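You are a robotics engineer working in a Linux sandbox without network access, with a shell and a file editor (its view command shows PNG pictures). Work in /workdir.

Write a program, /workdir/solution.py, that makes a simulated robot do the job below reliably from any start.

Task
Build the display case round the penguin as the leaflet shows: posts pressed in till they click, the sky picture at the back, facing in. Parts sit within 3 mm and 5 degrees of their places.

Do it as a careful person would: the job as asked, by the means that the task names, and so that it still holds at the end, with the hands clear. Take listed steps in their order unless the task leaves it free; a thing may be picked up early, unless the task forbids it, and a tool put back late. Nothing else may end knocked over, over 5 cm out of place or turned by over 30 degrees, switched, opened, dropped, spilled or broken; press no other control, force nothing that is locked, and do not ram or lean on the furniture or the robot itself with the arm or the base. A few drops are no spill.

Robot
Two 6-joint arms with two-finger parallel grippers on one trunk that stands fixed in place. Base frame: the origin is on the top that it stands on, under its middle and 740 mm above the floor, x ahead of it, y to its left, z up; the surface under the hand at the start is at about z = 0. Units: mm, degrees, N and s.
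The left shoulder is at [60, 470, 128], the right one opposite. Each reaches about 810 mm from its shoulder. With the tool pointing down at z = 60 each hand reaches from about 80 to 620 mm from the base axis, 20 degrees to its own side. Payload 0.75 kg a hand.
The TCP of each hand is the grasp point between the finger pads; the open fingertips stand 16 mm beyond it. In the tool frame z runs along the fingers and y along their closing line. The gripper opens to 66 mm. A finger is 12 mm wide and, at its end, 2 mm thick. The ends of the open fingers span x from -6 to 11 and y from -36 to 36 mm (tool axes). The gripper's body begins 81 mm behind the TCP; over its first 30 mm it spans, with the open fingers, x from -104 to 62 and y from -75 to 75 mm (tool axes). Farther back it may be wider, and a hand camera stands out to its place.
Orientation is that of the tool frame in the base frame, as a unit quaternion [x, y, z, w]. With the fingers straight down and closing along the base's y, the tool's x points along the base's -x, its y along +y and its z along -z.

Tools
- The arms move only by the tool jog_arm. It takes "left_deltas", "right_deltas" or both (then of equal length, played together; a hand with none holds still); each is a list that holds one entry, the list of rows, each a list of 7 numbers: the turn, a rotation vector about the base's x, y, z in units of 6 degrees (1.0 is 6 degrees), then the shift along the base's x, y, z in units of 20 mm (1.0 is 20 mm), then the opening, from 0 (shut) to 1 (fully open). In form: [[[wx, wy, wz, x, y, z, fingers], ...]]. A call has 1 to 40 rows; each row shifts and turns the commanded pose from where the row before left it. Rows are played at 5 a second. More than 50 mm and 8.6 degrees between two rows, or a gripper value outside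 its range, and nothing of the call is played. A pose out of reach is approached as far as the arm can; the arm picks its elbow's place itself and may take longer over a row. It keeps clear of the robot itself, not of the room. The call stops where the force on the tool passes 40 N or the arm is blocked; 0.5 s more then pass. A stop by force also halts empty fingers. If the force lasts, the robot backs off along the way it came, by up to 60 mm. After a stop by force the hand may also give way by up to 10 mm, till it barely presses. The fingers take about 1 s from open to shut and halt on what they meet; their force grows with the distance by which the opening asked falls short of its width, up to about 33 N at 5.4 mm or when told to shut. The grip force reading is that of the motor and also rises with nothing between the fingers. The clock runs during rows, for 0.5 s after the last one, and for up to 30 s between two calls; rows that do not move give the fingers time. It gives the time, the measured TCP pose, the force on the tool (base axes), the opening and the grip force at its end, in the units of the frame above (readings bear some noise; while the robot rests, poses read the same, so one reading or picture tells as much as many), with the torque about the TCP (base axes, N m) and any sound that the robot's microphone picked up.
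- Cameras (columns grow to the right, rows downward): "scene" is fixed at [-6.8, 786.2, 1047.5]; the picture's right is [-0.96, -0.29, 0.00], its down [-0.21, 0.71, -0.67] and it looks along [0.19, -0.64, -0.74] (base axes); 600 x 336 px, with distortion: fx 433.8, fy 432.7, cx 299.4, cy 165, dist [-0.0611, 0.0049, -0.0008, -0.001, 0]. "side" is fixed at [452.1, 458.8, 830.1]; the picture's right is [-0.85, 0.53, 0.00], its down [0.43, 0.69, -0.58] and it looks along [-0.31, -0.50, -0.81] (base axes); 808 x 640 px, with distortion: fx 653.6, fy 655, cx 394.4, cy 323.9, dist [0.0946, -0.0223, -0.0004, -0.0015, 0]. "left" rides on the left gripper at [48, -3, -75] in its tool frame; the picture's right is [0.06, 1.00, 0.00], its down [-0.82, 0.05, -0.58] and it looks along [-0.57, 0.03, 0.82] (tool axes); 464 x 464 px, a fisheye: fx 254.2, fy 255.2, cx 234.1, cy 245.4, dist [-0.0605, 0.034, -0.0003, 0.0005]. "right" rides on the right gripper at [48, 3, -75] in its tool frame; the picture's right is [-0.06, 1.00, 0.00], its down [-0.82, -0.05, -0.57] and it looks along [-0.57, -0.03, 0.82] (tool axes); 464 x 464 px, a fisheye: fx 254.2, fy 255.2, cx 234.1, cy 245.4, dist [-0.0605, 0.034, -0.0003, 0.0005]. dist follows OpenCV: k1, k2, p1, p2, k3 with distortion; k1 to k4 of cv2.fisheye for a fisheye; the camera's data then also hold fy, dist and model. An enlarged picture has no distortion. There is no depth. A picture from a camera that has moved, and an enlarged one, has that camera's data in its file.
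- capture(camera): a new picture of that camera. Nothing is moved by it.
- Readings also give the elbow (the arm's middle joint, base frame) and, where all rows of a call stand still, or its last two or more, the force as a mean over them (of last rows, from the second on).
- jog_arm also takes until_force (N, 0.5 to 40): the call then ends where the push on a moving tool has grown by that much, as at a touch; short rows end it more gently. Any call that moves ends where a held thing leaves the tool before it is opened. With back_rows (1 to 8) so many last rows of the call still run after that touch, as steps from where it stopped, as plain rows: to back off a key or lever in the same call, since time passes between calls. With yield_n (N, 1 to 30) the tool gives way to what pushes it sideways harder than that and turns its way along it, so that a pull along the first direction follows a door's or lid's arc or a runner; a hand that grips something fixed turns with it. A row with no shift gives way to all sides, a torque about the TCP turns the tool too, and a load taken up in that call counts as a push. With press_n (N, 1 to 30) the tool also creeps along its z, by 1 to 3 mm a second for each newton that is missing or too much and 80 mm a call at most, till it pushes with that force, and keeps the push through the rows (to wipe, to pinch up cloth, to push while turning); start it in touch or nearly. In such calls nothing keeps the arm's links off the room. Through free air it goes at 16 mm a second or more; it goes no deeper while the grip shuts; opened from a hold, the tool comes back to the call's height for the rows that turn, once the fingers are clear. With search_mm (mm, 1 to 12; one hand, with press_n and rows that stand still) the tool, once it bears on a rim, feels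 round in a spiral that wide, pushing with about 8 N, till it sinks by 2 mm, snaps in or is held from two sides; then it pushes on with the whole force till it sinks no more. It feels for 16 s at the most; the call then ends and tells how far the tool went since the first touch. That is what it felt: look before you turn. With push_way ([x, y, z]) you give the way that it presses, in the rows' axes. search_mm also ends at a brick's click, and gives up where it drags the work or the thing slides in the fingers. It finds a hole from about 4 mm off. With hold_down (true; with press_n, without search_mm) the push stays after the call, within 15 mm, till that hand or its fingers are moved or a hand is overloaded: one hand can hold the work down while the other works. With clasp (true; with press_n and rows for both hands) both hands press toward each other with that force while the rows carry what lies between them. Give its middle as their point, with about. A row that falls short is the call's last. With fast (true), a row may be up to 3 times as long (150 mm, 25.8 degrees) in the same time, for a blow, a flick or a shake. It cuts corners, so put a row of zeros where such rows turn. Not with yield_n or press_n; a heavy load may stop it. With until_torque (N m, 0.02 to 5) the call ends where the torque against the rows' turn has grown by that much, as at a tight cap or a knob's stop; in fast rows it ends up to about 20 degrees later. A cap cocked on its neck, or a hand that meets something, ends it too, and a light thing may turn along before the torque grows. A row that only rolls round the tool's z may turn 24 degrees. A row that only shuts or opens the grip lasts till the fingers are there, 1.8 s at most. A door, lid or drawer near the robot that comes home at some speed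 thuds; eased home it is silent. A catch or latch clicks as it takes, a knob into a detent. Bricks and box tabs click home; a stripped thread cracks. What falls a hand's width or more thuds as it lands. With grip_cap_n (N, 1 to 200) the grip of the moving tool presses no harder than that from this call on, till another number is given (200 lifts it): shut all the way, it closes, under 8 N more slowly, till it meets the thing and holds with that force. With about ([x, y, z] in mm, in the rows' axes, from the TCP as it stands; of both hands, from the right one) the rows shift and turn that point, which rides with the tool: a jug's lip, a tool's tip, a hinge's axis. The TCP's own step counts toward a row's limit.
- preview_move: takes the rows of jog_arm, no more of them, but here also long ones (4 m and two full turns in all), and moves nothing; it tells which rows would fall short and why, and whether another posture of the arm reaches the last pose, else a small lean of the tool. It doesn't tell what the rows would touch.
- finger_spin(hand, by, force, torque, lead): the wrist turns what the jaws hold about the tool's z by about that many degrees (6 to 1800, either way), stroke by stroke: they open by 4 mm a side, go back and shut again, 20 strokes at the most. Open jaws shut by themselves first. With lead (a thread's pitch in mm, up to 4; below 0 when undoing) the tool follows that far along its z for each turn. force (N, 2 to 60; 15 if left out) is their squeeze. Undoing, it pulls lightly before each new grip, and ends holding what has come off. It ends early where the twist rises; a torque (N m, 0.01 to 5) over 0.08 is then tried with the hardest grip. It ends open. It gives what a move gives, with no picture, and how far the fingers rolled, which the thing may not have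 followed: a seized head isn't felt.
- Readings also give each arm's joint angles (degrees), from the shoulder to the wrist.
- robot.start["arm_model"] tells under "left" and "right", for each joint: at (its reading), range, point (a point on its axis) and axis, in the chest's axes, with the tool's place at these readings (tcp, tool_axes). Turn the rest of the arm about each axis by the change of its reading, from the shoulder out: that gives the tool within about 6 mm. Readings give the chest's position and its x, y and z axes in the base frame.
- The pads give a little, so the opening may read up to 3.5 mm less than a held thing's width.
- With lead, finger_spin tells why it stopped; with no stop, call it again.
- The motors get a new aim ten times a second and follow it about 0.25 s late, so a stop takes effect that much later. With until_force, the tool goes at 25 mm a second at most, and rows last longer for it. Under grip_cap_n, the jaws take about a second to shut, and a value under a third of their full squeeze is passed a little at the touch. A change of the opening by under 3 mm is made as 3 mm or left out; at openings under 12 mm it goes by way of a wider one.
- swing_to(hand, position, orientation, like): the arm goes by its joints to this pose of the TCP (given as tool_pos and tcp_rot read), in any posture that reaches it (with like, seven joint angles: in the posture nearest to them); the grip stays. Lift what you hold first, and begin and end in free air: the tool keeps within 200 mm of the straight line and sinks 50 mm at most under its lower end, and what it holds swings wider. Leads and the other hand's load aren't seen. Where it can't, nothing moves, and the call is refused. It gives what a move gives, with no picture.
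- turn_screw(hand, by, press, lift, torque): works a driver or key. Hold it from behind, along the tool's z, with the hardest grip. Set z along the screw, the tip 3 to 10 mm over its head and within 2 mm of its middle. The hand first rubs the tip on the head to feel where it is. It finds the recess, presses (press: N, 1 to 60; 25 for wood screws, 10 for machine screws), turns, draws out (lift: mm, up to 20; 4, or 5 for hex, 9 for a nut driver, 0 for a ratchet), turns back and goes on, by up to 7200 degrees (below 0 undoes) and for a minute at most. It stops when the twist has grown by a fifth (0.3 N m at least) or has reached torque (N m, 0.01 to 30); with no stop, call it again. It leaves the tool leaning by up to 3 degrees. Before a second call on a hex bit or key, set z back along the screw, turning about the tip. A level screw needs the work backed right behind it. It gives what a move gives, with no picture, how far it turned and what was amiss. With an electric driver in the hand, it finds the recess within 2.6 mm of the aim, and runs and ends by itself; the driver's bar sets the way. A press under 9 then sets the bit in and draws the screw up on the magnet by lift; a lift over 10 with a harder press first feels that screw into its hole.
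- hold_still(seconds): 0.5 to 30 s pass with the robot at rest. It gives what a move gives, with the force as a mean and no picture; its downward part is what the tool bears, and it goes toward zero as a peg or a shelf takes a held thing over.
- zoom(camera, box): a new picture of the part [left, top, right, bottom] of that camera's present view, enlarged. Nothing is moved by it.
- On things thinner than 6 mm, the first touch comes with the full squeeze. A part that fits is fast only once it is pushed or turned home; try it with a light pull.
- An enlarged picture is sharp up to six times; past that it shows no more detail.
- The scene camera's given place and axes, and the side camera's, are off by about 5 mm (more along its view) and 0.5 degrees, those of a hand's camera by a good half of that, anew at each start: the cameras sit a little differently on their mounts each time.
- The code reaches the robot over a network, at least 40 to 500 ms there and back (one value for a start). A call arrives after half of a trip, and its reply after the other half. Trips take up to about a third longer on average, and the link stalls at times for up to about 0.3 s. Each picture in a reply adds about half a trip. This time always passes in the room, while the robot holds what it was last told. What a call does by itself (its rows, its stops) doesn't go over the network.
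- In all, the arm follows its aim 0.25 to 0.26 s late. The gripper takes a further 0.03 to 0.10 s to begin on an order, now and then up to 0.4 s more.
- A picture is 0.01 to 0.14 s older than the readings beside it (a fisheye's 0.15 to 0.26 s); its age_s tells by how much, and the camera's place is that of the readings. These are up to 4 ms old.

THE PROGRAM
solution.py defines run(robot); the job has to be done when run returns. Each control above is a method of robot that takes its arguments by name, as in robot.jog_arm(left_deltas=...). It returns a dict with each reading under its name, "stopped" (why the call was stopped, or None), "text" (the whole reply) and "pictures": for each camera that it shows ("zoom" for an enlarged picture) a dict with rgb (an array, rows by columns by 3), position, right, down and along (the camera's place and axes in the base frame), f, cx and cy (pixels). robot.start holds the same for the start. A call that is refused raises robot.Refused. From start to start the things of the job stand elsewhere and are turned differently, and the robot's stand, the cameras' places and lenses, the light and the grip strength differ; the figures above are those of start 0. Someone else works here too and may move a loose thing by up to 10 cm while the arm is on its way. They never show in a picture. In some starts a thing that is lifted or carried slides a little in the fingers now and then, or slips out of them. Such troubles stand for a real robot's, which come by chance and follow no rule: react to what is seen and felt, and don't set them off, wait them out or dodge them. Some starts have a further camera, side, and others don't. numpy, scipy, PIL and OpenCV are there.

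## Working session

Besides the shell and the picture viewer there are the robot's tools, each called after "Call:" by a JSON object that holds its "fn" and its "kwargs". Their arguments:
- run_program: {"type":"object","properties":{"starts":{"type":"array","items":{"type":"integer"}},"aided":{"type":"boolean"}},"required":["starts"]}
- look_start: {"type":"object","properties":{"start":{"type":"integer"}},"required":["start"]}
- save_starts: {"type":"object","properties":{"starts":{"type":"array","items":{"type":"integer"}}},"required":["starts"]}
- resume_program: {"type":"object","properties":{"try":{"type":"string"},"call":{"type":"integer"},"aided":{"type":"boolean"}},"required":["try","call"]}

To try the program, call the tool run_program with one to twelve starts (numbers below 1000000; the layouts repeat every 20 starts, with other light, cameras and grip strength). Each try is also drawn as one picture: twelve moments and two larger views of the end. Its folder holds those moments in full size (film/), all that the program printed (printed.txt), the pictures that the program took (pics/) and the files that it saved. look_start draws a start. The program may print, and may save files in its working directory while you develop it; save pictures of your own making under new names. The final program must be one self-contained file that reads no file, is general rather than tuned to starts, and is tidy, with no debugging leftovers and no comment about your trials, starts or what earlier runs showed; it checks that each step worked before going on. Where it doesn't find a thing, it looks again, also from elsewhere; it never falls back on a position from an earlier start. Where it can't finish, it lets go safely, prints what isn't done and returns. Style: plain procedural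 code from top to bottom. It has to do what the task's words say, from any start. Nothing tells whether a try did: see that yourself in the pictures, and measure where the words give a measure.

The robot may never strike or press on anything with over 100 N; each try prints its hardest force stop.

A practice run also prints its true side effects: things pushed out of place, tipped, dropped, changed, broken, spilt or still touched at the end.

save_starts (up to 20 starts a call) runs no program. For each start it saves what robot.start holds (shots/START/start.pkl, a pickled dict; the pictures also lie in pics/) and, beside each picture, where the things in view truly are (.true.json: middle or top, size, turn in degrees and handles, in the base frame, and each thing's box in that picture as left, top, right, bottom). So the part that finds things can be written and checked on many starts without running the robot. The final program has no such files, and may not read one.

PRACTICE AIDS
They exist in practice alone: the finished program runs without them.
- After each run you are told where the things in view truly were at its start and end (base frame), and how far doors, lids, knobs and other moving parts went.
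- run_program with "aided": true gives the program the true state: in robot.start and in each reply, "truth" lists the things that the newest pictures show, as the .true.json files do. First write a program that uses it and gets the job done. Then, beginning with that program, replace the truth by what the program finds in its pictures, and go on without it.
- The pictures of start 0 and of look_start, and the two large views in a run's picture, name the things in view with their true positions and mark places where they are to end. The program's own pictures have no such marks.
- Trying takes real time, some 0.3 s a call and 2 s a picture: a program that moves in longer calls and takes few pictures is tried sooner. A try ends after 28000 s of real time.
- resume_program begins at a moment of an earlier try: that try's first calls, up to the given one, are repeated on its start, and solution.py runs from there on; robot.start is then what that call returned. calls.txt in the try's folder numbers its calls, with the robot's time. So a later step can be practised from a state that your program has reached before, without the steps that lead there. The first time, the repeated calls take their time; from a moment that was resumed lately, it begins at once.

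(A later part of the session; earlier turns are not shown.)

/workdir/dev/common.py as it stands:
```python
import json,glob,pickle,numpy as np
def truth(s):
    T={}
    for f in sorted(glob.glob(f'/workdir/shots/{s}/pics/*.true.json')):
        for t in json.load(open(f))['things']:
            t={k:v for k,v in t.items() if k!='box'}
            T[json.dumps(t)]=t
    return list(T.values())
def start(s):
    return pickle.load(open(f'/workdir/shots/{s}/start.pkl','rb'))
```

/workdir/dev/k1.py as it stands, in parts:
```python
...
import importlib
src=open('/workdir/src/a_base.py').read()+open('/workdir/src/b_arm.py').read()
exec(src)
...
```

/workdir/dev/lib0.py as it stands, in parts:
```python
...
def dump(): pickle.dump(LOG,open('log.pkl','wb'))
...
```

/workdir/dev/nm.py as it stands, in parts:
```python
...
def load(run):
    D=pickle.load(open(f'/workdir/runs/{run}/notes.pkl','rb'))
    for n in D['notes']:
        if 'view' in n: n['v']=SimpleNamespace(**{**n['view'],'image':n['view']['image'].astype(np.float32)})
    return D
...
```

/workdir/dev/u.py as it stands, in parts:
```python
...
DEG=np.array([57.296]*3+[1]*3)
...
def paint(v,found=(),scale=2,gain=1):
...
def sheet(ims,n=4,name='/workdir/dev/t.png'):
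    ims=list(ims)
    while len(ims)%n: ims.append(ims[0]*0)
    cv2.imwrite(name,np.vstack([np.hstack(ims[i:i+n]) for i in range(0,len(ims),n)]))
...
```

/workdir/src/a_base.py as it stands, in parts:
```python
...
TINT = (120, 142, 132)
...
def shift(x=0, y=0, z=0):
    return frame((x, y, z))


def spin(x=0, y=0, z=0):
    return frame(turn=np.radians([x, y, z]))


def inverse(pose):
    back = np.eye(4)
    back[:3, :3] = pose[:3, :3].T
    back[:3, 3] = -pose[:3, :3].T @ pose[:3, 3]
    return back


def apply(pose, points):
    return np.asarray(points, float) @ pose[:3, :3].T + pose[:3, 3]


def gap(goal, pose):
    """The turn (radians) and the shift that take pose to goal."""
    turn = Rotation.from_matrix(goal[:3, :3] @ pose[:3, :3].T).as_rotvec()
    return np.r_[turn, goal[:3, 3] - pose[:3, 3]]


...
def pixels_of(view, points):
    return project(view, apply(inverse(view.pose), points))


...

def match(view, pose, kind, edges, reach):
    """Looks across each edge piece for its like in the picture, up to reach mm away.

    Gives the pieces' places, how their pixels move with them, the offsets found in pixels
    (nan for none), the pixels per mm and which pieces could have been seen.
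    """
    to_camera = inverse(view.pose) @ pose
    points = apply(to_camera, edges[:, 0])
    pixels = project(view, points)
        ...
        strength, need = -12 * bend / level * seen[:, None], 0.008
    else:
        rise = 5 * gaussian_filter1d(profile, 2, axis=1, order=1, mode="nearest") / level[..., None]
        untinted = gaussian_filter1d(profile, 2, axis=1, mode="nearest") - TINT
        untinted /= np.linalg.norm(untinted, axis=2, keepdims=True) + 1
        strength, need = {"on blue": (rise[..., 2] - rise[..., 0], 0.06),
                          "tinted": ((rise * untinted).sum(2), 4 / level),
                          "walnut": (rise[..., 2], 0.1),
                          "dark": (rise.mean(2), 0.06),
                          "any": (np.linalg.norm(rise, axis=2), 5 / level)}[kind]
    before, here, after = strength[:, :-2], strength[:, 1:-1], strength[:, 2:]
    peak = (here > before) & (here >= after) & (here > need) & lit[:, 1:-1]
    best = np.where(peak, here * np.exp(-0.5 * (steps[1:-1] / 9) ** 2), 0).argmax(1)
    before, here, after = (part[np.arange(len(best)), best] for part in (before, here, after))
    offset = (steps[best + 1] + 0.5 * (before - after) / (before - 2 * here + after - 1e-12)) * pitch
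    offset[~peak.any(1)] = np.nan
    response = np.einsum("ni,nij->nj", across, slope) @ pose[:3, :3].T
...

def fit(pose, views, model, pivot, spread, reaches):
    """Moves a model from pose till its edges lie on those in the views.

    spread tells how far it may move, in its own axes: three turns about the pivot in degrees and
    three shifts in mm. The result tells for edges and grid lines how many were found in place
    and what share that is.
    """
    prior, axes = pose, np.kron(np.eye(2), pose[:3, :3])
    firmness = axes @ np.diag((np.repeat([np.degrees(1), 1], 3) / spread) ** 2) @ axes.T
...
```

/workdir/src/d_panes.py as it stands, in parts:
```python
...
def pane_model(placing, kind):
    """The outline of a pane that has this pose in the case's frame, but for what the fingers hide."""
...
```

```bash
cd /workdir/src; cat d_panes.py e_lid.py f_job.py z_debug.py
```

```text
# ---------------------------------------------------------------- the panes
# A pane's frame has its origin in the middle of its lower edge, x along that edge and z up.
# A slot is the pose of a pane that is just entering its grooves.

SLOTS = {"back": shift(52, 0, 141) @ spin(z=90), "right": shift(0, -52, 141),
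         "left": shift(0, 52, 141), "front": shift(-52, 0, 141) @ spin(z=90)}
WATCHED_FROM = {"back": 42, "right": 65, "left": 65, "front": 128}
PANE = (-48, -1.5, 0, 48, 1.5, 109)
FAR, NEAR = (48, 0, 0), (-48, 0, 0)
PANE_LEAN = spin(y=4)
AROUND_SLOT = [(x, 0, z) for x in (-64, 64) for z in (-25, 50)]


def find_sky(hand):
    """The place in the rack of the pane that shows a yellow sun in a blue sky toward the front."""
    ring = np.array([(0, np.cos(angle), np.sin(angle)) for angle in np.arange(12) * np.pi / 6])
    for spot in ((-110, -240, 240), (-140, -230, 215), (-70, -260, 235)):
        move(hand, aim(spot, 5, 20))
        view = look(hand)[0]
        scores = []
        for x, y in RACKED_PANES:
            sun, sky = (np.median(blueness(sample(view.image, pixels_of(view, ring * radius + (x, y - 25, 101)))))
                        for radius in (4, 16))
            scores.append(sky - sun if sky > 0.1 else 0)
        say("sky", np.round(scores, 2))
        if max(scores) > 0.25:
            return RACKED_PANES[int(np.argmax(scores))]
    raise Trouble("the sky picture is not to be seen")


def racked_pane(hand, place):
    return shift(*place, 13) @ spin(z=-90 * hand.side)


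def pane_hold(tilt):
    """The deepest hold at this tilt that keeps the fingers off the post under them."""
    return aim((0, 0, 55 + 0.9 * tilt), 0, tilt)


def plan_pane(hands, place, slot):
    """The hand and the hold that take a pane to its slot without stretching an arm too far."""
    plans = []
    for hand in hands:
        poses = shift(z=35) @ racked_pane(hand, place), hand.kit.case @ slot @ shift(z=12) @ PANE_LEAN
        for tilt in range(39, 55, 3):
            farthest = max(stretch(hand, pose @ pane_hold(tilt)) for pose in poses)
            plans.append((max(farthest, 550) + 0.5 * tilt, hand, pane_hold(tilt)))
    return min(plans, key=lambda plan: plan[0])[1:]


def take_pane(hand, place, hold):
    pane = racked_pane(hand, place)
    for _ in range(3):
        for height in (130, 85):
            move(hand, pane @ shift(-70 if hand.name == "left" else -35, 0, height) @ pane_hold(39))
            look(hand)
        grip(hand, 30, 1)
        move(hand, pane @ shift(-15, 0, 40) @ hold, 80)
        glide(hand, pane @ hold, pane[:3, :3] @ (15, 0, -40), 6)
        grip(hand, 8, 3)
        if clasp(hand, pane, hold, 3):
            return
    raise Trouble("a pane is not in its rack")


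def lift_pane(hand):
    move(hand, shift(z=35) @ hand.origin, 40)
    move(hand, shift(0, 75 if hand.name == "left" else 0, 165) @ hand.origin)


def follow_posts(kit, views, near, count, screens, reaches):
    """Finds where the case stands from the plinth and the posts nearest to a place on top of it.
    screens are boxes that may hide them."""
    posts = sorted(SET_POSTS, key=lambda box: np.linalg.norm(np.add(box[:2], 8) - near[:2]))[:count]

    def model(eye, reach):
        edges = np.concatenate([outline(box, eye, 4, 0.5) for box in posts])
        parts = [("any", edges[(edges[:, 0, 2] > 80) & (edges[:, 0, 2] < 139)]), ("walnut", plinth_edges(eye))]
        return [(kind, edges[~hidden(edges[:, 0] + edges[:, 2], eye, [*SET_POSTS, *screens])])
                for kind, edges in parts]

    result = fit(kit.case, views, model, apply(kit.case, near), (0.01, 0.01, 1, 2, 2, 0.01), reaches)
    tell("posts", result, kit.case)
    if result.edge_share < 0.5:
        raise Trouble("the posts are not to be seen")
    kit.case = result.pose


def pane_model(placing, kind):
    """The outline of a pane that has this pose in the case's frame, but for what the fingers hide."""
    def model(eye, reach):
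        edges = outline(PANE, eye, 4, 0.3)
        x, _, z = edges[:, 0].T
        edges = edges[z < np.where((abs(eye[1]) < 15) & (x < 0), 100, 70)]
        return [(kind, edges[~hidden(apply(placing, edges[:, 0]), apply(placing, eye), SET_POSTS, 1)])]

    return model


def see_held_pane(hand, other, slot, kind, before):
    """Finds, from both hands' cameras, where the posts stand and how the pane sits in the fingers;
    tells whether it could. before holds the other hand's views from before the pane came.

    The pads keep the pane flat, so it is sought in their plane. The holding hand sees it edge on
    and faintly, so its views only refine what the other hand finds.
    """
    kit = hand.kit
    own = look(hand, apply(kit.case @ slot, [(52, -14, -25), (52, 14, -25), (48, 0, 50)]))
    wide, close = look(other, apply(kit.case @ slot, AROUND_SLOT))
    tool = tool_of(hand)
    swing = np.degrees(np.arctan2(hand.held[0, 2], hand.held[2, 2]))
    pane = tool @ shift(hand.held[0, 3], 0, hand.held[2, 3]) @ spin(y=swing)
    follow_posts(kit, [wide, close], slot[:3, 3], 4, [], (5, 3, 2, 1.5, 1))
    corners = apply(inverse(kit.case) @ pane, [(x, 0, z) for x in (-48, 48) for z in (0, 109)])
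    screen = (*corners.min(0) - 2.5, *corners.max(0) + 2.5)
    follow_posts(kit, [*own, wide, close], slot[:3, 3], 2, [screen], (1.5, 1))
    model = pane_model(inverse(kit.case) @ pane, kind)
    change = np.min([change_of(wide, view) for view in before], axis=0)
    results = [fit(guess, [close], model, tool[:3, 3], (0.01, 1.5, 0.01, 1.5, 0.01, 1.5), (2, 1.5, 1))
               for guess in (pane, find_slid(pane, tool, model, [(wide, change)], [0])[0])]
    best = max(results, key=lambda each: each.edges)
    result = fit(best.pose, [*own, close], model, tool[:3, 3], (0.25, 1.5, 0.25, 1.5, 0.3, 1.5), (0.8, 0.6))
    say("pane", gap(inverse(pane) @ result.pose, np.eye(4)) * DEG, *[each.edges for each in results], round(best.edge_share, 2))
    note("pane", hand, None, result, change=(change * 255).astype(np.uint8), prior=pane)
    if best.edge_share < 0.55:
        return False
    hand.held = inverse(tool) @ result.pose
    return True


def leaning(slot, corner, along, height):
    """The pose of a leaning pane that has one corner at this place in the slot."""
    return slot @ shift(along, 0, height) @ PANE_LEAN @ shift(*-np.array(corner))


def enter_slot(hand, slot):
    """Leads a leaning pane in by its far corner, then by its near one, and sets it upright;
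    tells whether nothing stopped it."""
    tries = [(0, 0), (0, 0.8), (0, -0.8), (0, 1.6), (0, -1.6)]
    return (np.linalg.norm(miss_of(hand, leaning(slot, FAR, 47.4, 10), FAR)[1][:2]) < 3
            and peck(hand, leaning(slot, FAR, 47.4, -4), FAR, tries)
            and peck(hand, leaning(slot, NEAR, -47.6, -5), NEAR, tries)
            and glide(hand, slot @ shift(z=-12) @ spin(y=1), DOWN, 2, limit=8))


def in_grooves(hand, slot):
    """Whether both lower corners of the held pane lie in the grooves."""
    corners = apply(inverse(slot) @ pose_of(hand), [FAR, NEAR])
    say("corners", corners.ravel())
    return (corners[:, 2] < -3).all() and (np.abs(corners - [FAR, NEAR])[:, :2] < 2.5).all()


def lower_pane(hand, slot):
    """Lowers an entered pane onto the plinth."""
    for _ in range(4):
        glide(hand, slot @ shift(z=-25), DOWN, 4)
        glide(hand, slot @ shift(z=-112), DOWN, 10)
        bear_down(hand, hand.angles, 0)
        trace("seated", hand, slot @ shift(z=-110))
        if miss_of(hand, slot @ shift(z=-110))[1][2] > -8:
            return
    raise Trouble("a pane sticks in its grooves")


def set_pane(hand, other, slot, kind, before):
    """Slides the held pane down the grooves of a slot and lets go."""
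    kit = hand.kit
    move(hand, kit.case @ slot @ shift(z=36) @ PANE_LEAN)
    look(hand)
    for _ in range(4):
        move(hand, leaning(kit.case @ slot, FAR, 47.4, 28), 60)
        if not see_held_pane(hand, other, slot, kind, before):
            say("NOT SEEN")
            continue
        glide(hand, leaning(kit.case @ slot, FAR, 47.4, 10), DOWN, 3, FAR)
        if (see_held_pane(hand, other, slot, kind, before) and enter_slot(hand, kit.case @ slot)
                and see_held_pane(hand, other, slot, kind, before) and in_grooves(hand, kit.case @ slot)):
            break
        say("NOT IN")
        bear_down(hand, hand.angles, 0)
        move(hand, shift(z=25) @ pose_of(hand), 40)
    else:
        raise Trouble("a pane does not go into its grooves")
    try:
        lower_pane(hand, kit.case @ slot)
    except Trouble:
        if hand.origin is not None:
            raise
    release(hand, 20)
    away = shift(*(kit.case @ slot)[:3, :3] @ (-15, 0, 60))
    move(hand, away @ pose_of(hand), 80)
    grip(hand, 66, 1)
    move(hand, away @ pose_of(hand))


def fit_pane(left, right, place, side):
    """Takes a pane to one side of the case. Gives the hand that watched."""
    slot, kit = SLOTS[side], left.kit
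    holding = [each for each in kit.hands if each.origin is not None]
    hand, hold = plan_pane(holding or (kit.hands if side == "left" else [right]), place, slot)
    other = left if hand is right else right
    say("PANE", side, hand.name, hold[:3, 3])
    if hand is left and not holding:
        move(right, aim((60, -380, 260), 45, 10))
        take_pane(hand, place, hold)
        lift_pane(hand)
        move(hand, kit.case @ shift(-100, 120, 180) @ spin(z=-45))
        look(hand)
    if side == "right" and not holding:
        move(right, aim((0, -260, 260), 70, 30))
    watch(other, slot[:3, 3], WATCHED_FROM[side])
    before = [snapshot(other)]
    if hand.origin is None:
        take_pane(hand, place, hold)
        before.append(snapshot(other))
        lift_pane(hand)
    set_pane(hand, other, slot, "any" if side == "back" else "tinted", before)
    return other


def pane_home(hand, slot):
    """Whether a pane's upper edge is seen level with the tops of the posts."""
    view = look(hand, apply(slot, AROUND_SLOT))[1]
    points = np.stack(np.meshgrid(np.linspace(-34, 34, 70), [0], np.linspace(-3, 3, 13), indexing="ij"), -1)
    colours = np.log(sample(smooth(view), pixels_of(view, apply(slot, points[:, 0]))) + 10)
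    steps = np.linalg.norm(np.median(colours[:, 3:] - colours[:, :-3], axis=0), axis=1)
    say("home", round(steps.max(), 3))
    return steps.max() > 0.09


def check_pane(hand, side):
    """Makes sure, from up to three places, that a pane is all the way down."""
    slot = SLOTS[side]
    for height in (0, 30, 60):
        watch(hand, slot[:3, 3] + (0, 0, height), WATCHED_FROM[side])
        if pane_home(hand, hand.kit.case @ slot):
            return
    raise Trouble("a pane is not seen to be down")


# ---------------------------------------------------------------- the lid
# The lid's frame has its origin in the middle of its underside.

LID = (-65.8, -65.8, 0.2, 65.8, 65.8, 7.8)
KNOB_TOP = [(x, y, 25) for x in (-4, 0, 4) for y in (-4, 0, 4)]
LID_HOLD = aim((0, 0, 21.5), -55, 30) @ shift(-1, 0, -8)
LID_SEAT = shift(z=140.5)


def lid_model(eye, reach):
    return [("walnut", outline(LID, eye, 6, 0.3))]


def fit_lid(guess, view):
    """The lid's pose if it lies at about guess, with its brass knob; else None."""
    result = fit(guess, [view], lid_model, guess[:3, 3], (3, 3, 4, 8, 8, 2), (12, 8, 5, 3, 2, 1.5))
    knob = sample(view.image, pixels_of(view, apply(result.pose, KNOB_TOP)))
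    tell("lid", result, guess)
    say("knob", np.median(blueness(knob)), result.pose[:3, 3], yaw_of(result.pose))
    if result.edges < 40 or np.median(blueness(knob)) > -0.35:
        return None
    return result.pose @ spin(z=-90 * round((yaw_of(result.pose) - 5) / 90))


def find_lid(hand):
    for x, y in ((-50, 255), (-50, 170), (-50, 340), (-130, 270), (30, 270)):
        move(hand, aim((x, y, 250), -90, 0))
        view = look(hand)[0]
        for guess in square_guesses(view, 17, 4):
            lid = fit_lid(guess @ shift(z=-8), view)
            if lid is not None:
                return lid
    raise Trouble("the lid is not to be seen")


def reach_lid(hand, lid):
    """Closes in on the knob, looking on the way; tells whether the fingers hold it."""
    move(hand, lid @ shift(-12, 16, 100) @ LID_HOLD)
    grip(hand, 48, 1)
    lid = fit_lid(lid, look(hand)[0])
    if lid is None:
        return False
    move(hand, lid @ shift(-9, 12, 36) @ LID_HOLD, 80)
    lid = fit_lid(lid, snapshot(hand))
    if lid is None or not glide(hand, lid @ LID_HOLD, lid[:3, :3] @ (9, -12, -36), 6):
        return False
    grip(hand, 20, 4)
    return clasp(hand, lid, LID_HOLD, 21)


def take_lid(hand):
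    for _ in range(4):
        if reach_lid(hand, find_lid(hand)):
            move(hand, shift(z=30) @ hand.origin, 40)
            move(hand, shift(*hand.origin[:2, 3], 185) @ spin(z=yaw_of(hand.origin)))
            return
        move(hand, shift(z=60) @ pose_of(hand), 80)
    raise Trouble("the lid's knob cannot be gripped")


def see_top(hand, lid):
    """Looks at the top of the case from two sides. Follows the posts, and gives the lid's pose
    if it is near the one given; else None."""
    kit = hand.kit
    top = [(x, y, z) for x in (-68, 68) for y in (-68, 68) for z in (80, 175)]
    views = []
    for heading in sorted((48, 115), key=lambda each: -apply(spin(z=-each), tool_of(hand)[:3, 2])[0]):
        watch(hand, (0, 0, 185), heading)
        views += look(hand, apply(kit.case, top))
    height = (inverse(kit.case) @ lid)[2, 3]
    screens = [(-69, -69, height - 3, 69, 69, height + 11), (50, -48, 31, 54, 48, 141)]
    follow_posts(kit, views, LID_SEAT[:3, 3], 4, screens, (5, 3, 2, 1.5, 1))
    result = fit(lid, views[1::2], lid_model, lid[:3, 3], (4, 4, 4, 6, 6, 6), (14, 10, 6, 3, 2, 1.2, 0.8))
    tell("lid", result, lid)
    note("lid", hand, None, result)
    return result.pose if result.edge_share > 0.55 else None


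def see_held_lid(hand, other):
    lid = see_top(other, pose_of(hand))
    if lid is not None:
        hand.held = inverse(tool_of(hand)) @ lid
    return lid is not None


def set_lid(hand, other):
    """Lowers the held lid onto the pegs and lets go."""
    kit = hand.kit
    move(hand, kit.case @ LID_SEAT @ shift(z=45))
    tries = [(0, 0), (0, 0), (0.7, 0.7), (-0.7, 0.7), (-0.7, -0.7), (0.7, -0.7)]
    for _ in range(4):
        move(hand, kit.case @ LID_SEAT @ shift(z=36), 60)
        if not see_held_lid(hand, other):
            say("NOT SEEN")
            continue
        glide(hand, kit.case @ LID_SEAT @ shift(z=17), DOWN, 3)
        if see_held_lid(hand, other) and peck(hand, kit.case @ LID_SEAT @ shift(z=2), (0, 0, 0), tries):
            break
        say("NOT IN")
    else:
        raise Trouble("the lid does not go onto the pegs")
    glide(hand, kit.case @ LID_SEAT @ shift(z=-3), DOWN, 1.6, limit=5)
    trace("seated", hand, kit.case @ LID_SEAT)
    bear_down(hand, hand.angles, 0)
    release(hand, 40)
    move(hand, shift(-10, 15, 60) @ pose_of(hand), 80)


def fit_the_lid(left, right):
    say("LID")
    park(left)
    watch(right, (0, 0, 185), 48)
    if left.origin is None:
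        take_lid(left)
    set_lid(left, right)


def check_lid(left, right):
    """Makes sure that the lid lies flat on the posts; if it lies amiss, it is set again."""
    kit = left.kit
    if left.origin is not None:
        fit_the_lid(left, right)
    for _ in range(3):
        lid = see_top(right, kit.case @ LID_SEAT)
        if lid is None:
            continue
        miss = gap(lid, kit.case @ LID_SEAT)
        say("FINAL", miss * DEG)
        if np.linalg.norm(miss[:3]) < np.radians(1.5) and np.linalg.norm(miss[3:]) < 2.5:
            return
        watch(right, (0, 0, 185), 48)
        if reach_lid(left, lid):
            move(left, shift(z=40) @ pose_of(left), 40)
            set_lid(left, right)
    raise Trouble("the lid is not seen to lie on the posts")


# ---------------------------------------------------------------- the job

def survey(kit):
    """Takes both hands aside and finds the case anew."""
    for hand in kit.hands:
        park(hand)
    for hand in kit.hands:
        if hand.origin is None and find_case(hand):
            break


def persist(kit, step, *arguments):
    """Does a step. If it goes wrong, the hands draw back, look again and take it up anew."""
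    for _ in range(3):
        try:
            return step(*arguments)
        except Trouble as trouble:  # debug
            say("RETRY", trouble)
            survey(kit)  # debug
        except Trouble:
            survey(kit)
    return step(*arguments)


def put_back(hand):
    """Returns the held part to where it was taken from."""
    for aside, height in ((75, 165), (0, 36)):
        move(hand, shift(0, aside * hand.side, height) @ hand.origin)
        with suppress(Trouble):
            look(hand)
    peck(hand, shift(z=1) @ hand.origin, (0, 0, 0), [(0, 0), (1, 1), (-1, 1), (-1, -1), (1, -1)])
    trace("back", hand, hand.origin)
    bear_down(hand, hand.angles, 0)
    release(hand, hand.width + 20)


def build(kit, undone):
    """Builds the case, and strikes each part off the list once it is in place."""
    left, right = kit.hands
    calibrate(left)
    calibrate(right)
    sky = persist(kit, find_sky, right)
    clear = [place for place in RACKED_PANES if place != sky]
    survey(kit)
    for place, (x, y) in zip(RACKED_POSTS, SOCKETS):
        persist(kit, fit_post, left, right, place, shift(x, y, 31))
        persist(kit, check_post, left, right, shift(x, y, 31))
        undone.pop(0)
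    survey(kit)
    for place, side in ((sky, "back"), (clear[2], "left"), (clear[0], "right"), (clear[1], "front")):
        watcher = persist(kit, fit_pane, left, right, place, side)
        persist(kit, check_pane, watcher, side)
        undone.pop(0)
    persist(kit, fit_the_lid, left, right)
    persist(kit, check_lid, left, right)
    undone.pop(0)


def run(robot):
    kit = SimpleNamespace(case=np.eye(4), clicked=False)
    kit.hands = [make_hand(robot, name, kit) for name in ("left", "right")]
    undone = ["back right post", "front right post", "front left post", "back left post",
              "sky pane", "left pane", "right pane", "front pane", "lid"]
    try:
        build(kit, undone)
        print("The display case is built.")
    except (Trouble, robot.Refused) as trouble:
        say("TROUBLE", trouble)
        print(f"Stopped, since {trouble}. Not done: {', '.join(undone)}.")
    for hand in sorted(kit.hands, key=lambda each: each.origin is not None):
        with suppress(Trouble, robot.Refused):
            park(hand)
            if hand.origin is not None:
                put_back(hand)
                park(hand)


import pickle
np.set_printoptions(precision=2, suppress=True, linewidth=200)
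NOTES = []
DEG = np.array([57.296] * 3 + [1] * 3)
DEBUG = SimpleNamespace(calls=0, clock=0.0, hands={})


class Counted:
    def __init__(self, robot):
        self.inner = robot

    def __getattr__(self, name):
        thing = getattr(self.inner, name)
        if name in ("start", "Refused"):
            return thing

        def call(**arguments):
            DEBUG.calls += 1
            return thing(**arguments)
        return call


def record(hand, reply):
    DEBUG.clock = reply["clock"]
    DEBUG.hands[hand.name] = hand
    hand.reply = {k: v for k, v in reply.items() if k not in ("pictures", "truth")}
    if reply.get("heard") or reply.get("stopped"):
        say("   !!", hand.name, reply.get("heard"), reply.get("stopped"))


def note(tag, hand, view=None, result=None, **more):
    entry = dict(tag=tag, hand=hand.name, clock=DEBUG.clock, call=DEBUG.calls, pose=tool_of(hand), mount=hand.mount,
                 width=hand.width, held=hand.held, case=hand.kit.case, **more)
    if view is not None:
        entry["view"] = {**vars(view), "image": view.image.astype(np.uint8)}
    if result is not None:
        entry["result"] = {k: v for k, v in vars(result).items() if k != "found"}
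    NOTES.append(entry)


def say(*words):
    with open("say.txt", "a") as f:
        print(f"{DEBUG.calls:4d} {DEBUG.clock:5.0f} n{len(NOTES) - 1:<3d}", *words, file=f)


def trace(tag, hand, goal, point=(0, 0, 0), *more):
    e = -gap(goal @ shift(*point), pose_of(hand) @ shift(*point)) * DEG
    say(f"  {tag:6}", hand.name[0], " ".join(f"{x:.1f}" for x in e[:3]), "|", " ".join(f"{x:.1f}" for x in e[3:]), "F", *hand.force,
        *(["w", hand.width] if tag != "glide" else []), *[np.round(m, 1) for m in more])


def tell(tag, result, reference):
    say(tag, gap(result.pose, reference) * DEG, f"e {result.edges} {result.edge_share:.2f}")


plain_run = run


def run(robot):
    try:
        plain_run(Counted(robot))
    finally:
        pickle.dump(dict(notes=NOTES), open("notes.pkl", "wb"))
```

```bash
cd /workdir/dev; cat t84.py; cat t83.py; cat t82.py; cat sm; cat nm.py
```

```text
from t50 import *
import glob
from multiprocessing import Pool
src=open('/workdir/src/d_panes.py').read()
exec(src[src.index('def pane_model'):src.index('def see_held_pane')])
def one(run):
    run=run.split('/')[-1]; N=load(run)['notes']; out=[]; seen={}
    for i,n in enumerate(N):
        if n['tag']!='pane': continue
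        pane=n['result']['pose']; c=n['case']
        side=min(SLOTS,key=lambda s:np.linalg.norm(gap(c@SLOTS[s],pane)[3:5]))
        seen[side]=seen.get(side,0)+1
        if side=='back' or seen[side]>4: continue
        out.append(dict(run=run,i=i,side=side,hand=n['hand'],case=c,pose=pane,tool=n['pose'],views=[N[k]['view'] for k in range(i-4,i)]))
    return out
if __name__=='__main__':
    with Pool(2) as p: R=sum(p.map(one,sorted(glob.glob('/workdir/runs/02[789]*')+glob.glob('/workdir/runs/030*'))),[])
    pickle.dump(R,open('o84.pkl','wb')); print(len(R))
    G={}
    for r in R:
        v=SimpleNamespace(**r['views'][3]); v.image=v.image.astype(np.float32); p=r['pose']
        e=pane_model(inverse(r['case'])@p,'x')(apply(inverse(p),v.pose[:3,3]),1)[0][1]
        a,b=(sample(smooth(v),pixels_of(v,apply(p,e[:,0]+w*e[:,2]))) for w in (-3.5,2))
        ok=(a.min(1)>0)&(b.min(1)>0); G.setdefault((r['run'],r['side']),[]).append(np.c_[a,b][ok])
    T=[]
    for k,x in G.items():
        x=np.concatenate(x); a,b=x[:,:3],x[:,3:]
        best=min(((np.median(np.linalg.norm((a-s*b)-np.median(a-s*b,0),axis=1)),s) for s in np.arange(.2,.95,.05)))
        t=np.median(a-best[1]*b,0)/(1-best[1]); T.append([best[1],best[0],t.mean(),*(t/t.mean())])
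    T=np.array(T); print(np.percentile(T,[0,5,25,50,75,95,100],axis=0))
from t50 import *
src=open('/workdir/src/d_panes.py').read()
exec(src[src.index('def pane_model'):src.index('def see_held_pane')])
ims=[]
for run,i in eval(sys.argv[1]):
    N=load(run)['notes']; n=N[i]; assert n['tag']=='pane',n['tag']
    p=n['result']['pose']; v=N[i-1]['v']
    r=fit(p,[v],pane_model(inverse(n['case'])@p,'tinted'),p[:3,3],(.01,)*6,(1.,))
    im=paint(v,r.found,scale=2); ims.append(im)
sheet(ims,2)
from u import *
R=pickle.load(open('o81.pkl','rb'))
names=[k for k in R[0] if k+'_slot' in R[0]]
for side,h in sorted({(r['side'],r['hand']) for r in R}):
    X=[r for r in R if r['side']==side and r['hand']==h]; I=[r for r in X if r['flat_slot'][:,2].max()<-4]
    print(side,h,len(X),len(I),'share min',min(r['share'] for r in X).round(2))
    for k in names:
        A=np.array([r[k] for r in X]); S=np.array([r[k+'_slot'] for r in I])
        J=np.array([b[k+'_held']-a[k+'_held'] for a,b in zip(X,X[1:]) if a['run']==b['run'] and b['i']-a['i']==5 and a['flat_slot'][0,2]>20]).reshape(-1,6)
        print('  ',k.ljust(5),'lat',A.mean(0),A.std(0),'| in slot lat',S[:,:,1].mean(0),S[:,:,1].std(0),'along',S[:,0,0].mean().round(2),S[:,0,0].std().round(2),'| jump',np.sqrt((J**2).mean(0))[:3])
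#!/bin/bash
# sm BATCH : one line of events for each try
for r in /workdir/runs/$1*; do echo -n "${r##*start}: "; grep -E "POST|PANE|LID|clicked|peck|NOT|home|FINAL|TROUBLE|RETRY|LOST|MOVED|!!|fingers" $r/say.txt | sed 's/  */ /g; s/^ //' | awk '$4=="POST"{printf "P "; next} $4=="PANE"{printf "| %s%s ",$5,substr($6,1,1); next} $4=="LID"{printf "| LID "; next} $4=="clicked"{if($5!="True")printf "noclick "; next} /snap/{next} $4=="home"{if($5<0.15)printf "h%s ",$5; next} $4=="fingers"{if($5<0.85)printf "f%s ",$5; next} $4=="FINAL"{$1=$2=$3=$4=""; printf "%s", $0; next} {$2=""; printf "<%s> ", $0}'; echo; done
"""montage of notes: run [filter] [first] [last]"""
from u import *
def load(run):
    D=pickle.load(open(f'/workdir/runs/{run}/notes.pkl','rb'))
    for n in D['notes']:
        if 'view' in n: n['v']=SimpleNamespace(**{**n['view'],'image':n['view']['image'].astype(np.float32)})
    return D
if __name__=='__main__':
    N=load(sys.argv[1])['notes']; I=eval(sys.argv[2]) if len(sys.argv)>2 else range(len(N)); ims=[]
    for i in I:
        n=N[i]
        if 'v' not in n: continue
        im=paint(n['v'],scale=1); cv2.putText(im,f"{i%len(N)} {n['tag']} {n['hand'][0]} {n['clock']:.0f}",(5,20),0,.6,(0,0,255),2); ims.append(im)
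    sheet(ims)
```

```bash
cd /workdir/dev; cat u.py; cat t50.py | head -40; nproc; free -g; python3 -c "
import pickle
R=pickle.load(open('o84.pkl','rb')); print(len(R)); print({k:(type(v)) for k,v in R[0].items()}); print(R[0]['views'][3]['image'].shape)"
```

```text
import sys,pickle,time,os
sys.path[:0]=['/workdir/src','/workdir/dev']
import a_base
from a_base import *
from common import *
np.set_printoptions(precision=2,suppress=True,linewidth=170)
DEG=np.array([57.296]*3+[1]*3)
def toolT(r,h):
    T=shift(*r[h+'_tool_pos']); T[:3,:3]=Rotation.from_quat(r[h+'_tcp_rot']).as_matrix(); return T
def paint(v,found=(),scale=2,gain=1):
    im=cv2.resize(np.clip(v.image[:,:,::-1]*gain,0,255).astype(np.uint8),None,fx=scale,fy=scale,interpolation=cv2.INTER_CUBIC).copy()
    for kind,o,w in found:
        if w is not v: continue
        for q,off in zip(o[5],o[2]):
            a=(q[:2]+.5)*scale-.5
            if np.isnan(off): cv2.circle(im,tuple(int(x) for x in a*8),8,(0,0,255),-1,cv2.LINE_AA,3)
            else:
                cv2.line(im,tuple(int(x) for x in a*8),tuple(int(x) for x in (a+q[2:]*off*scale)*8),(0,255,255),1,cv2.LINE_AA,3); cv2.circle(im,tuple(int(x) for x in a*8),8,(0,255,0),-1,cv2.LINE_AA,3)
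    return im
def sheet(ims,n=4,name='/workdir/dev/t.png'):
    ims=list(ims)
    while len(ims)%n: ims.append(ims[0]*0)
    cv2.imwrite(name,np.vstack([np.hstack(ims[i:i+n]) for i in range(0,len(ims),n)]))
def brief(r): return 'none' if r is None else f"e {r.edges} {r.edge_share:.2f} l {r.lines} {r.line_share:.2f}"
from nm import *
exec(open('/workdir/src/d_panes.py').read().split('def racked_pane')[0])
exec(open('/workdir/src/e_lid.py').read().split('def fit_lid')[0])
N=load('023_start15')['notes']
def draw(im,v,pose,box,col,s):
    c=np.array(box,float).reshape(2,3)
    for a in range(3):
        i,j=(a+1)%3,(a+2)%3
        for p in (0,1):
            for q in (0,1):
                A=c[0].copy();A[i]=c[p,i];A[j]=c[q,j];B=A.copy();B[a]=c[1,a]
                px=(pixels_of(v,apply(pose,np.linspace(A,B,12)))+.5)*s-.5
                cv2.polylines(im,[(px*8).astype(np.int32)],False,col,1,cv2.LINE_AA,3)
def circ(im,v,pose,c,r,col,s):
    t=np.linspace(0,6.29,30); P=np.c_[c[0]+r*np.cos(t),c[1]+r*np.sin(t),0*t+c[2]]
    px=(pixels_of(v,apply(pose,P))+.5)*s-.5
    cv2.polylines(im,[(px*8).astype(np.int32)],False,col,1,cv2.LINE_AA,3)
if __name__=='__main__':
    v=N[56]['v']; lid=N[57]['result']['pose']; case=N[57]['case']
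    r=fit(lid,[v],lid_model,lid[:3,3],(2,2,2,3,3,3),(1.2,.8))
    s=3
    im=paint(v,r.found,scale=s,gain=1.5)
    for x,y in SOCKETS:
        circ(im,v,lid,(x,y,8),3.2,(255,255,0),s); circ(im,v,case,(x,y,148),2.5,(255,0,255),s)
    for b in SET_POSTS: draw(im,v,case,b,(255,0,255),s)
    draw(im,v,case,PLINTH,(255,0,255),s)
    cv2.imwrite('t.png',im)
2
               total        used        free      shared  buff/cache   available
Mem:               3           0           1           0           1           3
Swap:              0           0           0
331
{'run': <class 'str'>, 'i': <class 'int'>, 'side': <class 'str'>, 'hand': <class 'str'>, 'case': <class 'numpy.ndarray'>, 'pose': <class 'numpy.ndarray'>, 'tool': <class 'numpy.ndarray'>, 'views': <class 'list'>}
(464, 464, 3)
```

```bash
cd /workdir/dev; cat > t85.py <<'EOF'
from u import *
import re
from multiprocessing import Pool
src=open('/workdir/src/d_panes.py').read()
exec(src[src.index('SLOTS ='):src.index('def find_sky')])
exec(src[src.index('def pane_model'):src.index('def see_held_pane')])
base=open('/workdir/src/a_base.py').read()
m=base[base.index('def match'):base.index('def fit(')]
m=m.replace('''"dark": (rise.mean(2), 0.06),''','''"dark": (rise.mean(2), 0.06), **extra(kind,profile,rise,level),''')
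T=np.array(TINT,float); TH=T/np.linalg.norm(T)
def extra(kind,profile,rise,level):
    if not kind.startswith('v'): return {}
    sm=gaussian_filter1d(profile,2,axis=1,mode='nearest')
    off=sm-(sm@TH)[...,None]*TH; d=off/(np.linalg.norm(off,axis=2,keepdims=True)+2)
    c=(rise*d).sum(2); b=rise@TH
    if kind=='v1': return {kind:(c,2/level)}
    if kind=='v2': return {kind:(c+0.25*np.abs(b),3/level)}
    if kind=='v3': return {kind:(c+0.5*np.abs(b),4/level)}
    if kind.startswith('vk'):
        u=sm-T*float(kind[2:]); u/=np.linalg.norm(u,axis=2,keepdims=True)+1
        return {kind:((rise*u).sum(2),4/level)}
a_base.extra=extra
exec(m,a_base.__dict__)
KINDS=['tinted','any','v1','v2','v3','vk0.65','vk1.4']
def V(d):
    v=SimpleNamespace(**d); v.image=v.image.astype(np.float32); return v
def one(r):
    close=V(r['views'][3]); p=r['pose']; tool=r['tool']; out={}
    for k in KINDS:
        model=pane_model(inverse(r['case'])@p,k); res=[]
        for dx,dz,sw in ((0,0,0),(1.2,1.2,.5),(-1.2,-1.2,-.5),(5,5,0),(-5,-5,0),(4,-7,2),(0,7,0)):
            g=p@shift(dx,0,dz)@spin(y=sw)
            f=fit(g,[close],model,tool[:3,3],(0.01,1.5,0.01,1.5,0.01,1.5),(2,1.5,1))
            e=gap(inverse(p)@f.pose,np.eye(4))*DEG
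            res.append([f.edge_share,f.edges,e[1],e[3],e[5]])
        out[k]=np.array(res)
    return out
if __name__=='__main__':
    R=pickle.load(open('o84.pkl','rb'))
    with Pool(2) as p: O=p.map(one,R,chunksize=8)
    pickle.dump([( {k:r[k] for k in ('run','i','side')},o) for r,o in zip(R,O)],open('o85.pkl','wb'))
EOF
time python3 t85.py
cat > t86.py <<'EOF'
from u import *
D=pickle.load(open('o85.pkl','rb'))
def rep(name,A):
    print(name.ljust(8),'share',np.percentile(A[:,0,0],[0,1,5,25,50]),'| wrong share',np.percentile(A[:,3:,0][np.hypot(A[:,3:,3],A[:,3:,4])>2],[50,95,99,100]),'| bias',A[:,0,2:].mean(0),'sd',A[:,0,2:].std(0),'| conv',np.percentile(np.linalg.norm(A[:,1,3:]-A[:,2,3:],axis=1),[50,95,99,100]))
for k in D[0][1]: rep(k,np.array([o[k] for _,o in D]))
A=np.array([[o[k] for k in ('tinted','vk0.65','vk1.4')] for _,o in D])
B=np.take_along_axis(A,A[...,1:2].argmax(1)[:,None],1)[:,0]; rep('best3',B)
for (r,o),b in zip(D,B):
    if min(o['tinted'][0,0],o['v2'][0,0])<0.62: print(r,{k:round(o[k][0,0],2) for k in o})
EOF
python3 t86.py
```

```text
tinted   share [0.34 0.46 0.64 0.81 0.9 ] | wrong share [0.35 0.75 0.89 0.98] | bias [-0.01  0.    0.  ] sd [0.14 0.13 0.11] | conv [0.02 2.49 3.3  4.27]
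any      share [0.69 0.72 0.81 0.9  0.96] | wrong share [0.42 0.8  0.89 0.98] | bias [ 0.01  0.01 -0.02] sd [0.26 0.26 0.45] | conv [0.02 2.4  3.04 3.57]
v1       share [0.28 0.42 0.6  0.73 0.83] | wrong share [0.2  0.58 0.67 0.75] | bias [ 0.04 -0.05 -0.2 ] sd [0.32 0.53 0.66] | conv [0.02 2.22 5.02 6.35]
v2       share [0.67 0.69 0.8  0.94 0.98] | wrong share [0.32 0.66 0.8  1.  ] | bias [ 0.01  0.01 -0.12] sd [0.25 0.25 0.53] | conv [0.01 2.16 2.54 4.61]
v3       share [0.7  0.72 0.82 0.93 0.97] | wrong share [0.38 0.71 0.84 1.  ] | bias [ 0.01  0.01 -0.09] sd [0.25 0.25 0.51] | conv [0.01 2.23 2.92 4.84]
vk0.65   share [0.33 0.41 0.54 0.75 0.84] | wrong share [0.38 0.71 0.77 0.98] | bias [-0.04 -0.05  0.13] sd [0.38 0.54 0.65] | conv [0.05 4.29 4.93 6.95]
vk1.4    share [0.34 0.5  0.59 0.81 0.89] | wrong share [0.31 0.73 0.87 0.98] | bias [ 0.01  0.06 -0.19] sd [0.29 0.46 0.61] | conv [0.02 2.61 3.79 5.49]
best3    share [0.63 0.66 0.79 0.9  0.94] | wrong share [0.42 0.8  0.91 0.98] | bias [0.01 0.05 0.04] sd [0.26 0.43 0.54] | conv [0.01 2.17 2.76 3.34]
{'run': '028_start215', 'i': 102, 'side': 'left'} {'tinted': np.float64(0.57), 'any': np.float64(0.76), 'v1': np.float64(0.76), 'v2': np.float64(0.82), 'v3': np.float64(0.84), 'vk0.65': np.float64(0.65), 'vk1.4': np.float64(0.61)}
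{'run': '029_start211', 'i': 103, 'side': 'left'} {'tinted': np.float64(0.6), 'any': np.float64(0.75), 'v1': np.float64(0.85), 'v2': np.float64(0.81), 'v3': np.float64(0.81), 'vk0.65': np.float64(0.5), 'vk1.4': np.float64(0.9)}
{'run': '030_start203', 'i': 113, 'side': 'right'} {'tinted': np.float64(0.45), 'any': np.float64(0.88), 'v1': np.float64(0.86), 'v2': np.float64(1.0), 'v3': np.float64(0.94), 'vk0.65': np.float64(0.43), 'vk1.4': np.float64(0.84)}
{'run': '030_start203', 'i': 118, 'side': 'right'} {'tinted': np.float64(0.34), 'any': np.float64(0.91), 'v1': np.float64(0.85), 'v2': np.float64(1.0), 'v3': np.float64(0.96), 'vk0.65': np.float64(0.4), 'vk1.4': np.float64(1.0)}
{'run': '030_start203', 'i': 123, 'side': 'right'} {'tinted': np.float64(0.37), 'any': np.float64(0.94), 'v1': np.float64(0.84), 'v2': np.float64(1.0), 'v3': np.float64(1.0), 'vk0.65': np.float64(0.33), 'vk1.4': np.float64(0.94)}
{'run': '030_start203', 'i': 128, 'side': 'right'} {'tinted': np.float64(0.43), 'any': np.float64(0.9), 'v1': np.float64(0.86), 'v2': np.float64(1.0), 'v3': np.float64(0.96), 'vk0.65': np.float64(0.43), 'vk1.4': np.float64(0.9)}
{'run': '030_start205', 'i': 113, 'side': 'right'} {'tinted': np.float64(0.6), 'any': np.float64(0.94), 'v1': np.float64(0.73), 'v2': np.float64(0.96), 'v3': np.float64(0.96), 'vk0.65': np.float64(0.62), 'vk1.4': np.float64(0.66)}
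{'run': '030_start205', 'i': 118, 'side': 'right'} {'tinted': np.float64(0.53), 'any': np.float64(0.9), 'v1': np.float64(0.79), 'v2': np.float64(0.95), 'v3': np.float64(0.88), 'vk0.65': np.float64(0.41), 'vk1.4': np.float64(0.81)}
{'run': '030_start205', 'i': 123, 'side': 'right'} {'tinted': np.float64(0.49), 'any': np.float64(0.84), 'v1': np.float64(0.76), 'v2': np.float64(0.92), 'v3': np.float64(0.88), 'vk0.65': np.float64(0.65), 'vk1.4': np.float64(0.55)}
{'run': '030_start205', 'i': 128, 'side': 'right'} {'tinted': np.float64(0.54), 'any': np.float64(0.98), 'v1': np.float64(0.74), 'v2': np.float64(0.96), 'v3': np.float64(0.94), 'vk0.65': np.float64(0.62), 'vk1.4': np.float64(0.74)}
{'run': '030_start215', 'i': 113, 'side': 'right'} {'tinted': np.float64(0.6), 'any': np.float64(1.0), 'v1': np.float64(0.6), 'v2': np.float64(1.0), 'v3': np.float64(1.0), 'vk0.65': np.float64(0.45), 'vk1.4': np.float64(1.0)}
{'run': '030_start215', 'i': 123, 'side': 'right'} {'tinted': np.float64(0.6), 'any': np.float64(0.73), 'v1': np.float64(0.58), 'v2': np.float64(0.73), 'v3': np.float64(0.73), 'vk0.65': np.float64(0.46), 'vk1.4': np.float64(0.73)}
real	0m52.890s
user	1m40.735s
sys	0m1.278s
```

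```bash
cd /workdir/dev; cat > t87.py <<'EOF'
from u import *
D=pickle.load(open('o85.pkl','rb'))
for k in ('v2','v3','any'):
    A=np.array([o[k][0] for _,o in D]); print(k,np.percentile(np.abs(A[:,2:]),[50,90,95,99,100],axis=0).T)
for j,(r,o) in enumerate(D):
    if np.abs(o['v2'][0,2:]).max()>0.7: print(j,*r.values(),o['tinted'][0],o['v2'][0],o['any'][0])
EOF
python3 t87.py
```

```text
v2 [[0.04 0.24 0.38 1.26 1.67]
 [0.04 0.23 0.45 0.98 2.65]
 [0.03 0.86 1.6  2.01 2.14]]
v3 [[0.03 0.24 0.37 1.19 1.66]
 [0.04 0.25 0.49 0.93 2.68]
 [0.02 0.69 1.57 2.   2.13]]
any [[0.04 0.26 0.42 1.27 1.65]
 [0.05 0.28 0.51 0.93 2.69]
 [0.01 0.57 1.33 1.92 2.12]]
31 027_start108 119 right [ 0.98 57.   -0.    0.   -0.  ] [ 0.98 57.   -0.02  0.01 -1.64] [ 0.95 55.    0.04 -0.04 -1.62]
40 027_start109 119 right [ 0.96 55.   -0.02  0.01  0.  ] [ 0.98 57.   -0.02  0.01 -1.59] [ 1.   57.   -0.02  0.01 -0.  ]
41 027_start109 124 right [ 0.9  44.   -0.01  0.02  0.  ] [ 0.92 45.   -0.03  0.04 -2.02] [ 0.94 46.   -0.06  0.07 -1.99]
45 027_start112 93 left [ 0.89 41.    0.01  0.    0.  ] [ 0.93 43.   -1.07  0.54 -0.67] [ 0.89 41.   -1.03  0.51 -0.68]
46 027_start112 98 left [ 0.91 52.   -0.02  0.01  0.  ] [ 0.98 57.   -0.07  0.04 -1.6 ] [ 0.98 57.   -0.06  0.03 -1.57]
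47 027_start112 103 left [ 0.87 40.   -0.05  0.06 -0.  ] [ 0.98 45.   -0.01  0.05 -2.  ] [ 0.93 43.   -0.05  0.06  0.03]
58 028_start202 117 right [ 0.9  52.   -0.05  0.02 -0.  ] [ 0.98 57.    0.04  0.02 -1.53] [ 0.9  52.   -0.04  0.03  0.01]
65 028_start204 102 left [ 0.94 47.   -0.01  0.01  0.  ] [ 0.94 47.   -0.02  0.04 -1.85] [ 0.92 46.   -0.04  0.08  0.02]
74 028_start206 102 left [ 0.94 45.   -0.    0.01  0.01] [ 0.96 46.    0.73 -0.57  0.13] [ 0.94 45.    0.48 -0.36  0.06]
85 028_start210 137 right [ 0.88 50.   -0.   -0.    0.  ] [ 0.95 54.   -0.02  0.03 -1.51] [ 0.95 54.    0.03 -0.   -1.48]
94 028_start213 117 right [ 0.95 55.   -0.03  0.02  0.  ] [ 0.98 57.    0.04 -0.01 -1.6 ] [ 1.   58.    0.01 -0.02 -0.  ]
95 028_start213 122 right [ 0.92 44.   -0.03  0.02 -0.  ] [ 0.96 46.    0.08 -0.06 -2.08] [ 0.96 46.    0.09 -0.07 -2.06]
103 028_start214 117 right [ 0.76 44.    0.07 -0.03 -0.03] [ 0.83 48.   -1.14  0.51 -1.12] [ 0.88 51.   -1.1   0.35 -1.08]
108 028_start215 92 left [ 0.64 30.   -0.   -0.79  0.01] [ 0.77 37.   -0.05  0.07 -0.86] [ 0.89 42.   -0.03 -0.73  0.1 ]
113 028_start216 97 left [ 0.78 45.   -0.02  0.01 -0.01] [ 0.98 58.    0.7  -0.73 -0.64] [ 0.91 53.   -0.01 -0.29 -0.17]
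114 028_start216 102 left [ 0.85 41.    0.    0.   -0.01] [ 0.98 47.    0.11 -0.09 -1.59] [ 0.92 44.    0.01 -0.04  0.06]
125 029_start205 123 right [ 0.78 38.   -0.01 -0.    0.  ] [ 0.82 41.   -0.17  0.04 -1.44] [ 0.82 41.    0.13 -0.08 -1.19]
126 029_start205 128 right [ 0.69 40.    0.   -0.01  0.  ] [ 0.97 56.    0.03  2.65 -1.7 ] [ 0.98 57.    0.01  2.69 -1.64]
135 029_start211 118 right [ 0.88 50.    0.01 -0.   -0.01] [ 0.95 55.    0.06 -0.04 -1.77] [ 0.91 53.    0.09 -0.07 -1.75]
146 029_start215 190 right [ 0.67 32.   -0.06  0.16  0.01] [ 0.98 47.   -0.01 -0.89  0.13] [ 0.98 47.   -0.02 -0.88  0.18]
154 029_start217 118 right [ 0.86 49.   -0.02  0.02  0.  ] [ 0.93 54.    0.05 -0.03 -1.62] [ 0.9  52.    0.05 -0.01 -1.61]
163 029_start218 118 right [ 0.96 55.   -0.01  0.    0.  ] [ 0.98 57.    0.02 -0.02 -1.6 ] [ 0.95 55.    0.03 -0.02 -1.61]
179 029_start220 113 left [ 0.8  40.    0.03 -0.02 -0.  ] [ 0.92 46.    0.23 -0.16 -1.74] [ 0.92 46.    0.06 -0.05  0.09]
181 029_start220 128 right [ 0.93 54.    0.    0.01 -0.  ] [ 0.93 54.    0.06 -0.02 -1.54] [ 0.88 51.    0.03  0.    0.05]
190 029_start221 118 right [ 0.84 49.   -0.    0.01  0.  ] [ 0.93 54.    0.1  -0.01 -1.69] [ 0.97 56.    0.13 -0.03 -1.68]
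191 029_start221 123 right [ 0.75 36.    0.37 -0.3  -0.3 ] [ 0.92 44.    1.67 -1.64 -0.7 ] [ 0.94 45.    1.65 -1.62 -0.66]
197 029_start228 103 left [ 0.92 45.   -0.03  0.03 -0.  ] [ 0.98 48.   -0.01  0.01 -1.66] [ 1.   49.    0.08 -0.05  0.07]
222 030_start203 93 left [ 0.91 43.    0.02 -0.01  0.01] [ 1.   47.    0.01  0.02 -0.94] [ 1.   47.    0.01  0.01  0.01]
223 030_start203 98 left [ 0.95 56.    0.02  0.    0.  ] [ 0.98 58.   -0.03  0.01 -1.24] [ 0.86 51.    0.01 -0.03 -0.02]
224 030_start203 103 left [ 0.9  43.    0.    0.01 -0.  ] [ 0.98 47.    0.17 -0.13 -1.52] [ 0.96 46.    0.16 -0.11 -1.49]
225 030_start203 113 right [ 0.45 23.   -0.02 -0.01 -0.01] [ 1.   50.    0.8   0.17  0.13] [ 0.88 44.    0.91  0.07  0.4 ]
226 030_start203 118 right [ 0.34 16.    0.06  0.02 -0.03] [ 1.   47.    0.11  1.02  0.39] [ 0.91 43.    0.22  0.95  0.7 ]
228 030_start203 128 right [ 0.43 21.   -0.01 -0.01  0.01] [ 1.   49.    0.98  0.08  0.06] [ 0.9  44.    1.18 -0.    0.39]
232 030_start205 113 right [ 0.6  28.   -0.01 -0.02  0.  ] [ 0.96 46.    1.06 -0.73 -0.7 ] [ 0.94 45.    1.4  -0.84 -0.39]
234 030_start205 123 right [ 0.49 24.   -0.08 -0.79  0.01] [ 0.92 45.    1.3  -0.19 -0.76] [ 0.84 41.    1.21 -0.5  -0.62]
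235 030_start205 128 right [ 0.54 27.   -0.09 -0.04  0.  ] [ 0.96 48.    1.28 -0.3  -0.74] [ 0.98 49.    1.58 -0.52 -0.44]
239 030_start215 93 left [ 0.74 35.   -0.   -0.01 -0.  ] [ 0.79 38.   -0.04  0.02 -0.91] [ 0.79 37.   -0.01 -0.07  0.03]
249 030_start222 98 left [ 0.95 56.    0.   -0.01  0.  ] [ 0.98 58.   -0.05  0.04 -1.35] [ 0.88 52.    0.01 -0.01 -0.02]
250 030_start222 103 left [ 0.94 45.    0.01 -0.   -0.  ] [ 0.96 46.    0.18 -0.14 -1.52] [ 0.94 45.    0.21 -0.17  0.14]
261 030_start223 118 right [ 0.66 38.    0.01  0.   -0.06] [ 0.97 56.    0.41 -0.19  0.72] [ 0.93 54.    0.37 -0.16  0.77]
279 030_start226 118 right [ 0.93 54.   -0.03 -0.03 -0.  ] [ 1.   58.    0.12 -0.05 -1.55] [ 0.93 54.    0.05 -0.27 -1.54]
280 030_start226 123 right [ 0.89 42.    1.65 -1.4  -0.88] [ 0.96 45.    1.3  -1.1  -0.58] [ 0.91 43.    1.3  -1.13 -0.57]
296 030_start233 103 left [ 0.79 38.   -0.02  0.01 -0.01] [ 0.96 46.   -0.9   0.65  0.69] [ 0.92 44.   -0.94  0.67  0.73]
298 030_start233 118 right [ 0.93 53.    0.03 -0.01  0.  ] [ 1.   58.   -0.05 -0.01 -1.64] [ 1.   58.    0.01 -0.01 -1.62]
299 030_start233 123 right [ 0.92 44.   -0.02  0.02  0.  ] [ 0.94 45.    0.01  0.02 -2.12] [ 0.96 46.    0.02  0.03 -2.1 ]
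323 030_start237 98 left [ 0.66 38.    0.03 -0.    0.01] [ 0.72 42.    1.21 -0.6   1.07] [ 0.69 40.    0.95 -0.5   0.92]
326 030_start237 118 right [ 0.84 49.   -0.01  0.04  0.  ] [ 0.88 51.    0.12  0.02 -1.7 ] [ 0.9  52.    0.15  0.03 -1.69]
327 030_start237 123 right [ 0.83 40.   -0.06  0.09  0.01] [ 0.98 47.   -0.07  0.14 -2.14] [ 0.98 47.   -0.1   0.16 -2.12]
```

```bash
cd /workdir/dev; cat > t88.py <<'EOF'
from t85 import *
R=pickle.load(open('o84.pkl','rb')); ims=[]
for j in eval(sys.argv[1]):
    r=R[j]; v=V(r['views'][3]); p=r['pose']
    for k in sys.argv[2].split(','):
        f=fit(p,[v],pane_model(inverse(r['case'])@p,k),r['tool'][:3,3],(0.01,1.5,0.01,1.5,0.01,1.5),(2,1.5,1))
        im=paint(v,f.found,scale=3)
        c=(pixels_of(v,apply(p,[(0,0,20)]))[0]*3).astype(int); x=np.clip(c[0]-450,0,464*3-900); y=np.clip(c[1]-250,0,464*3-600)
        ims.append(im[y:y+600,x:x+900])
sheet(ims,len(sys.argv[2].split(',')))
EOF
python3 t88.py "[41,191]" tinted,v2
```

```text
(no output)
```

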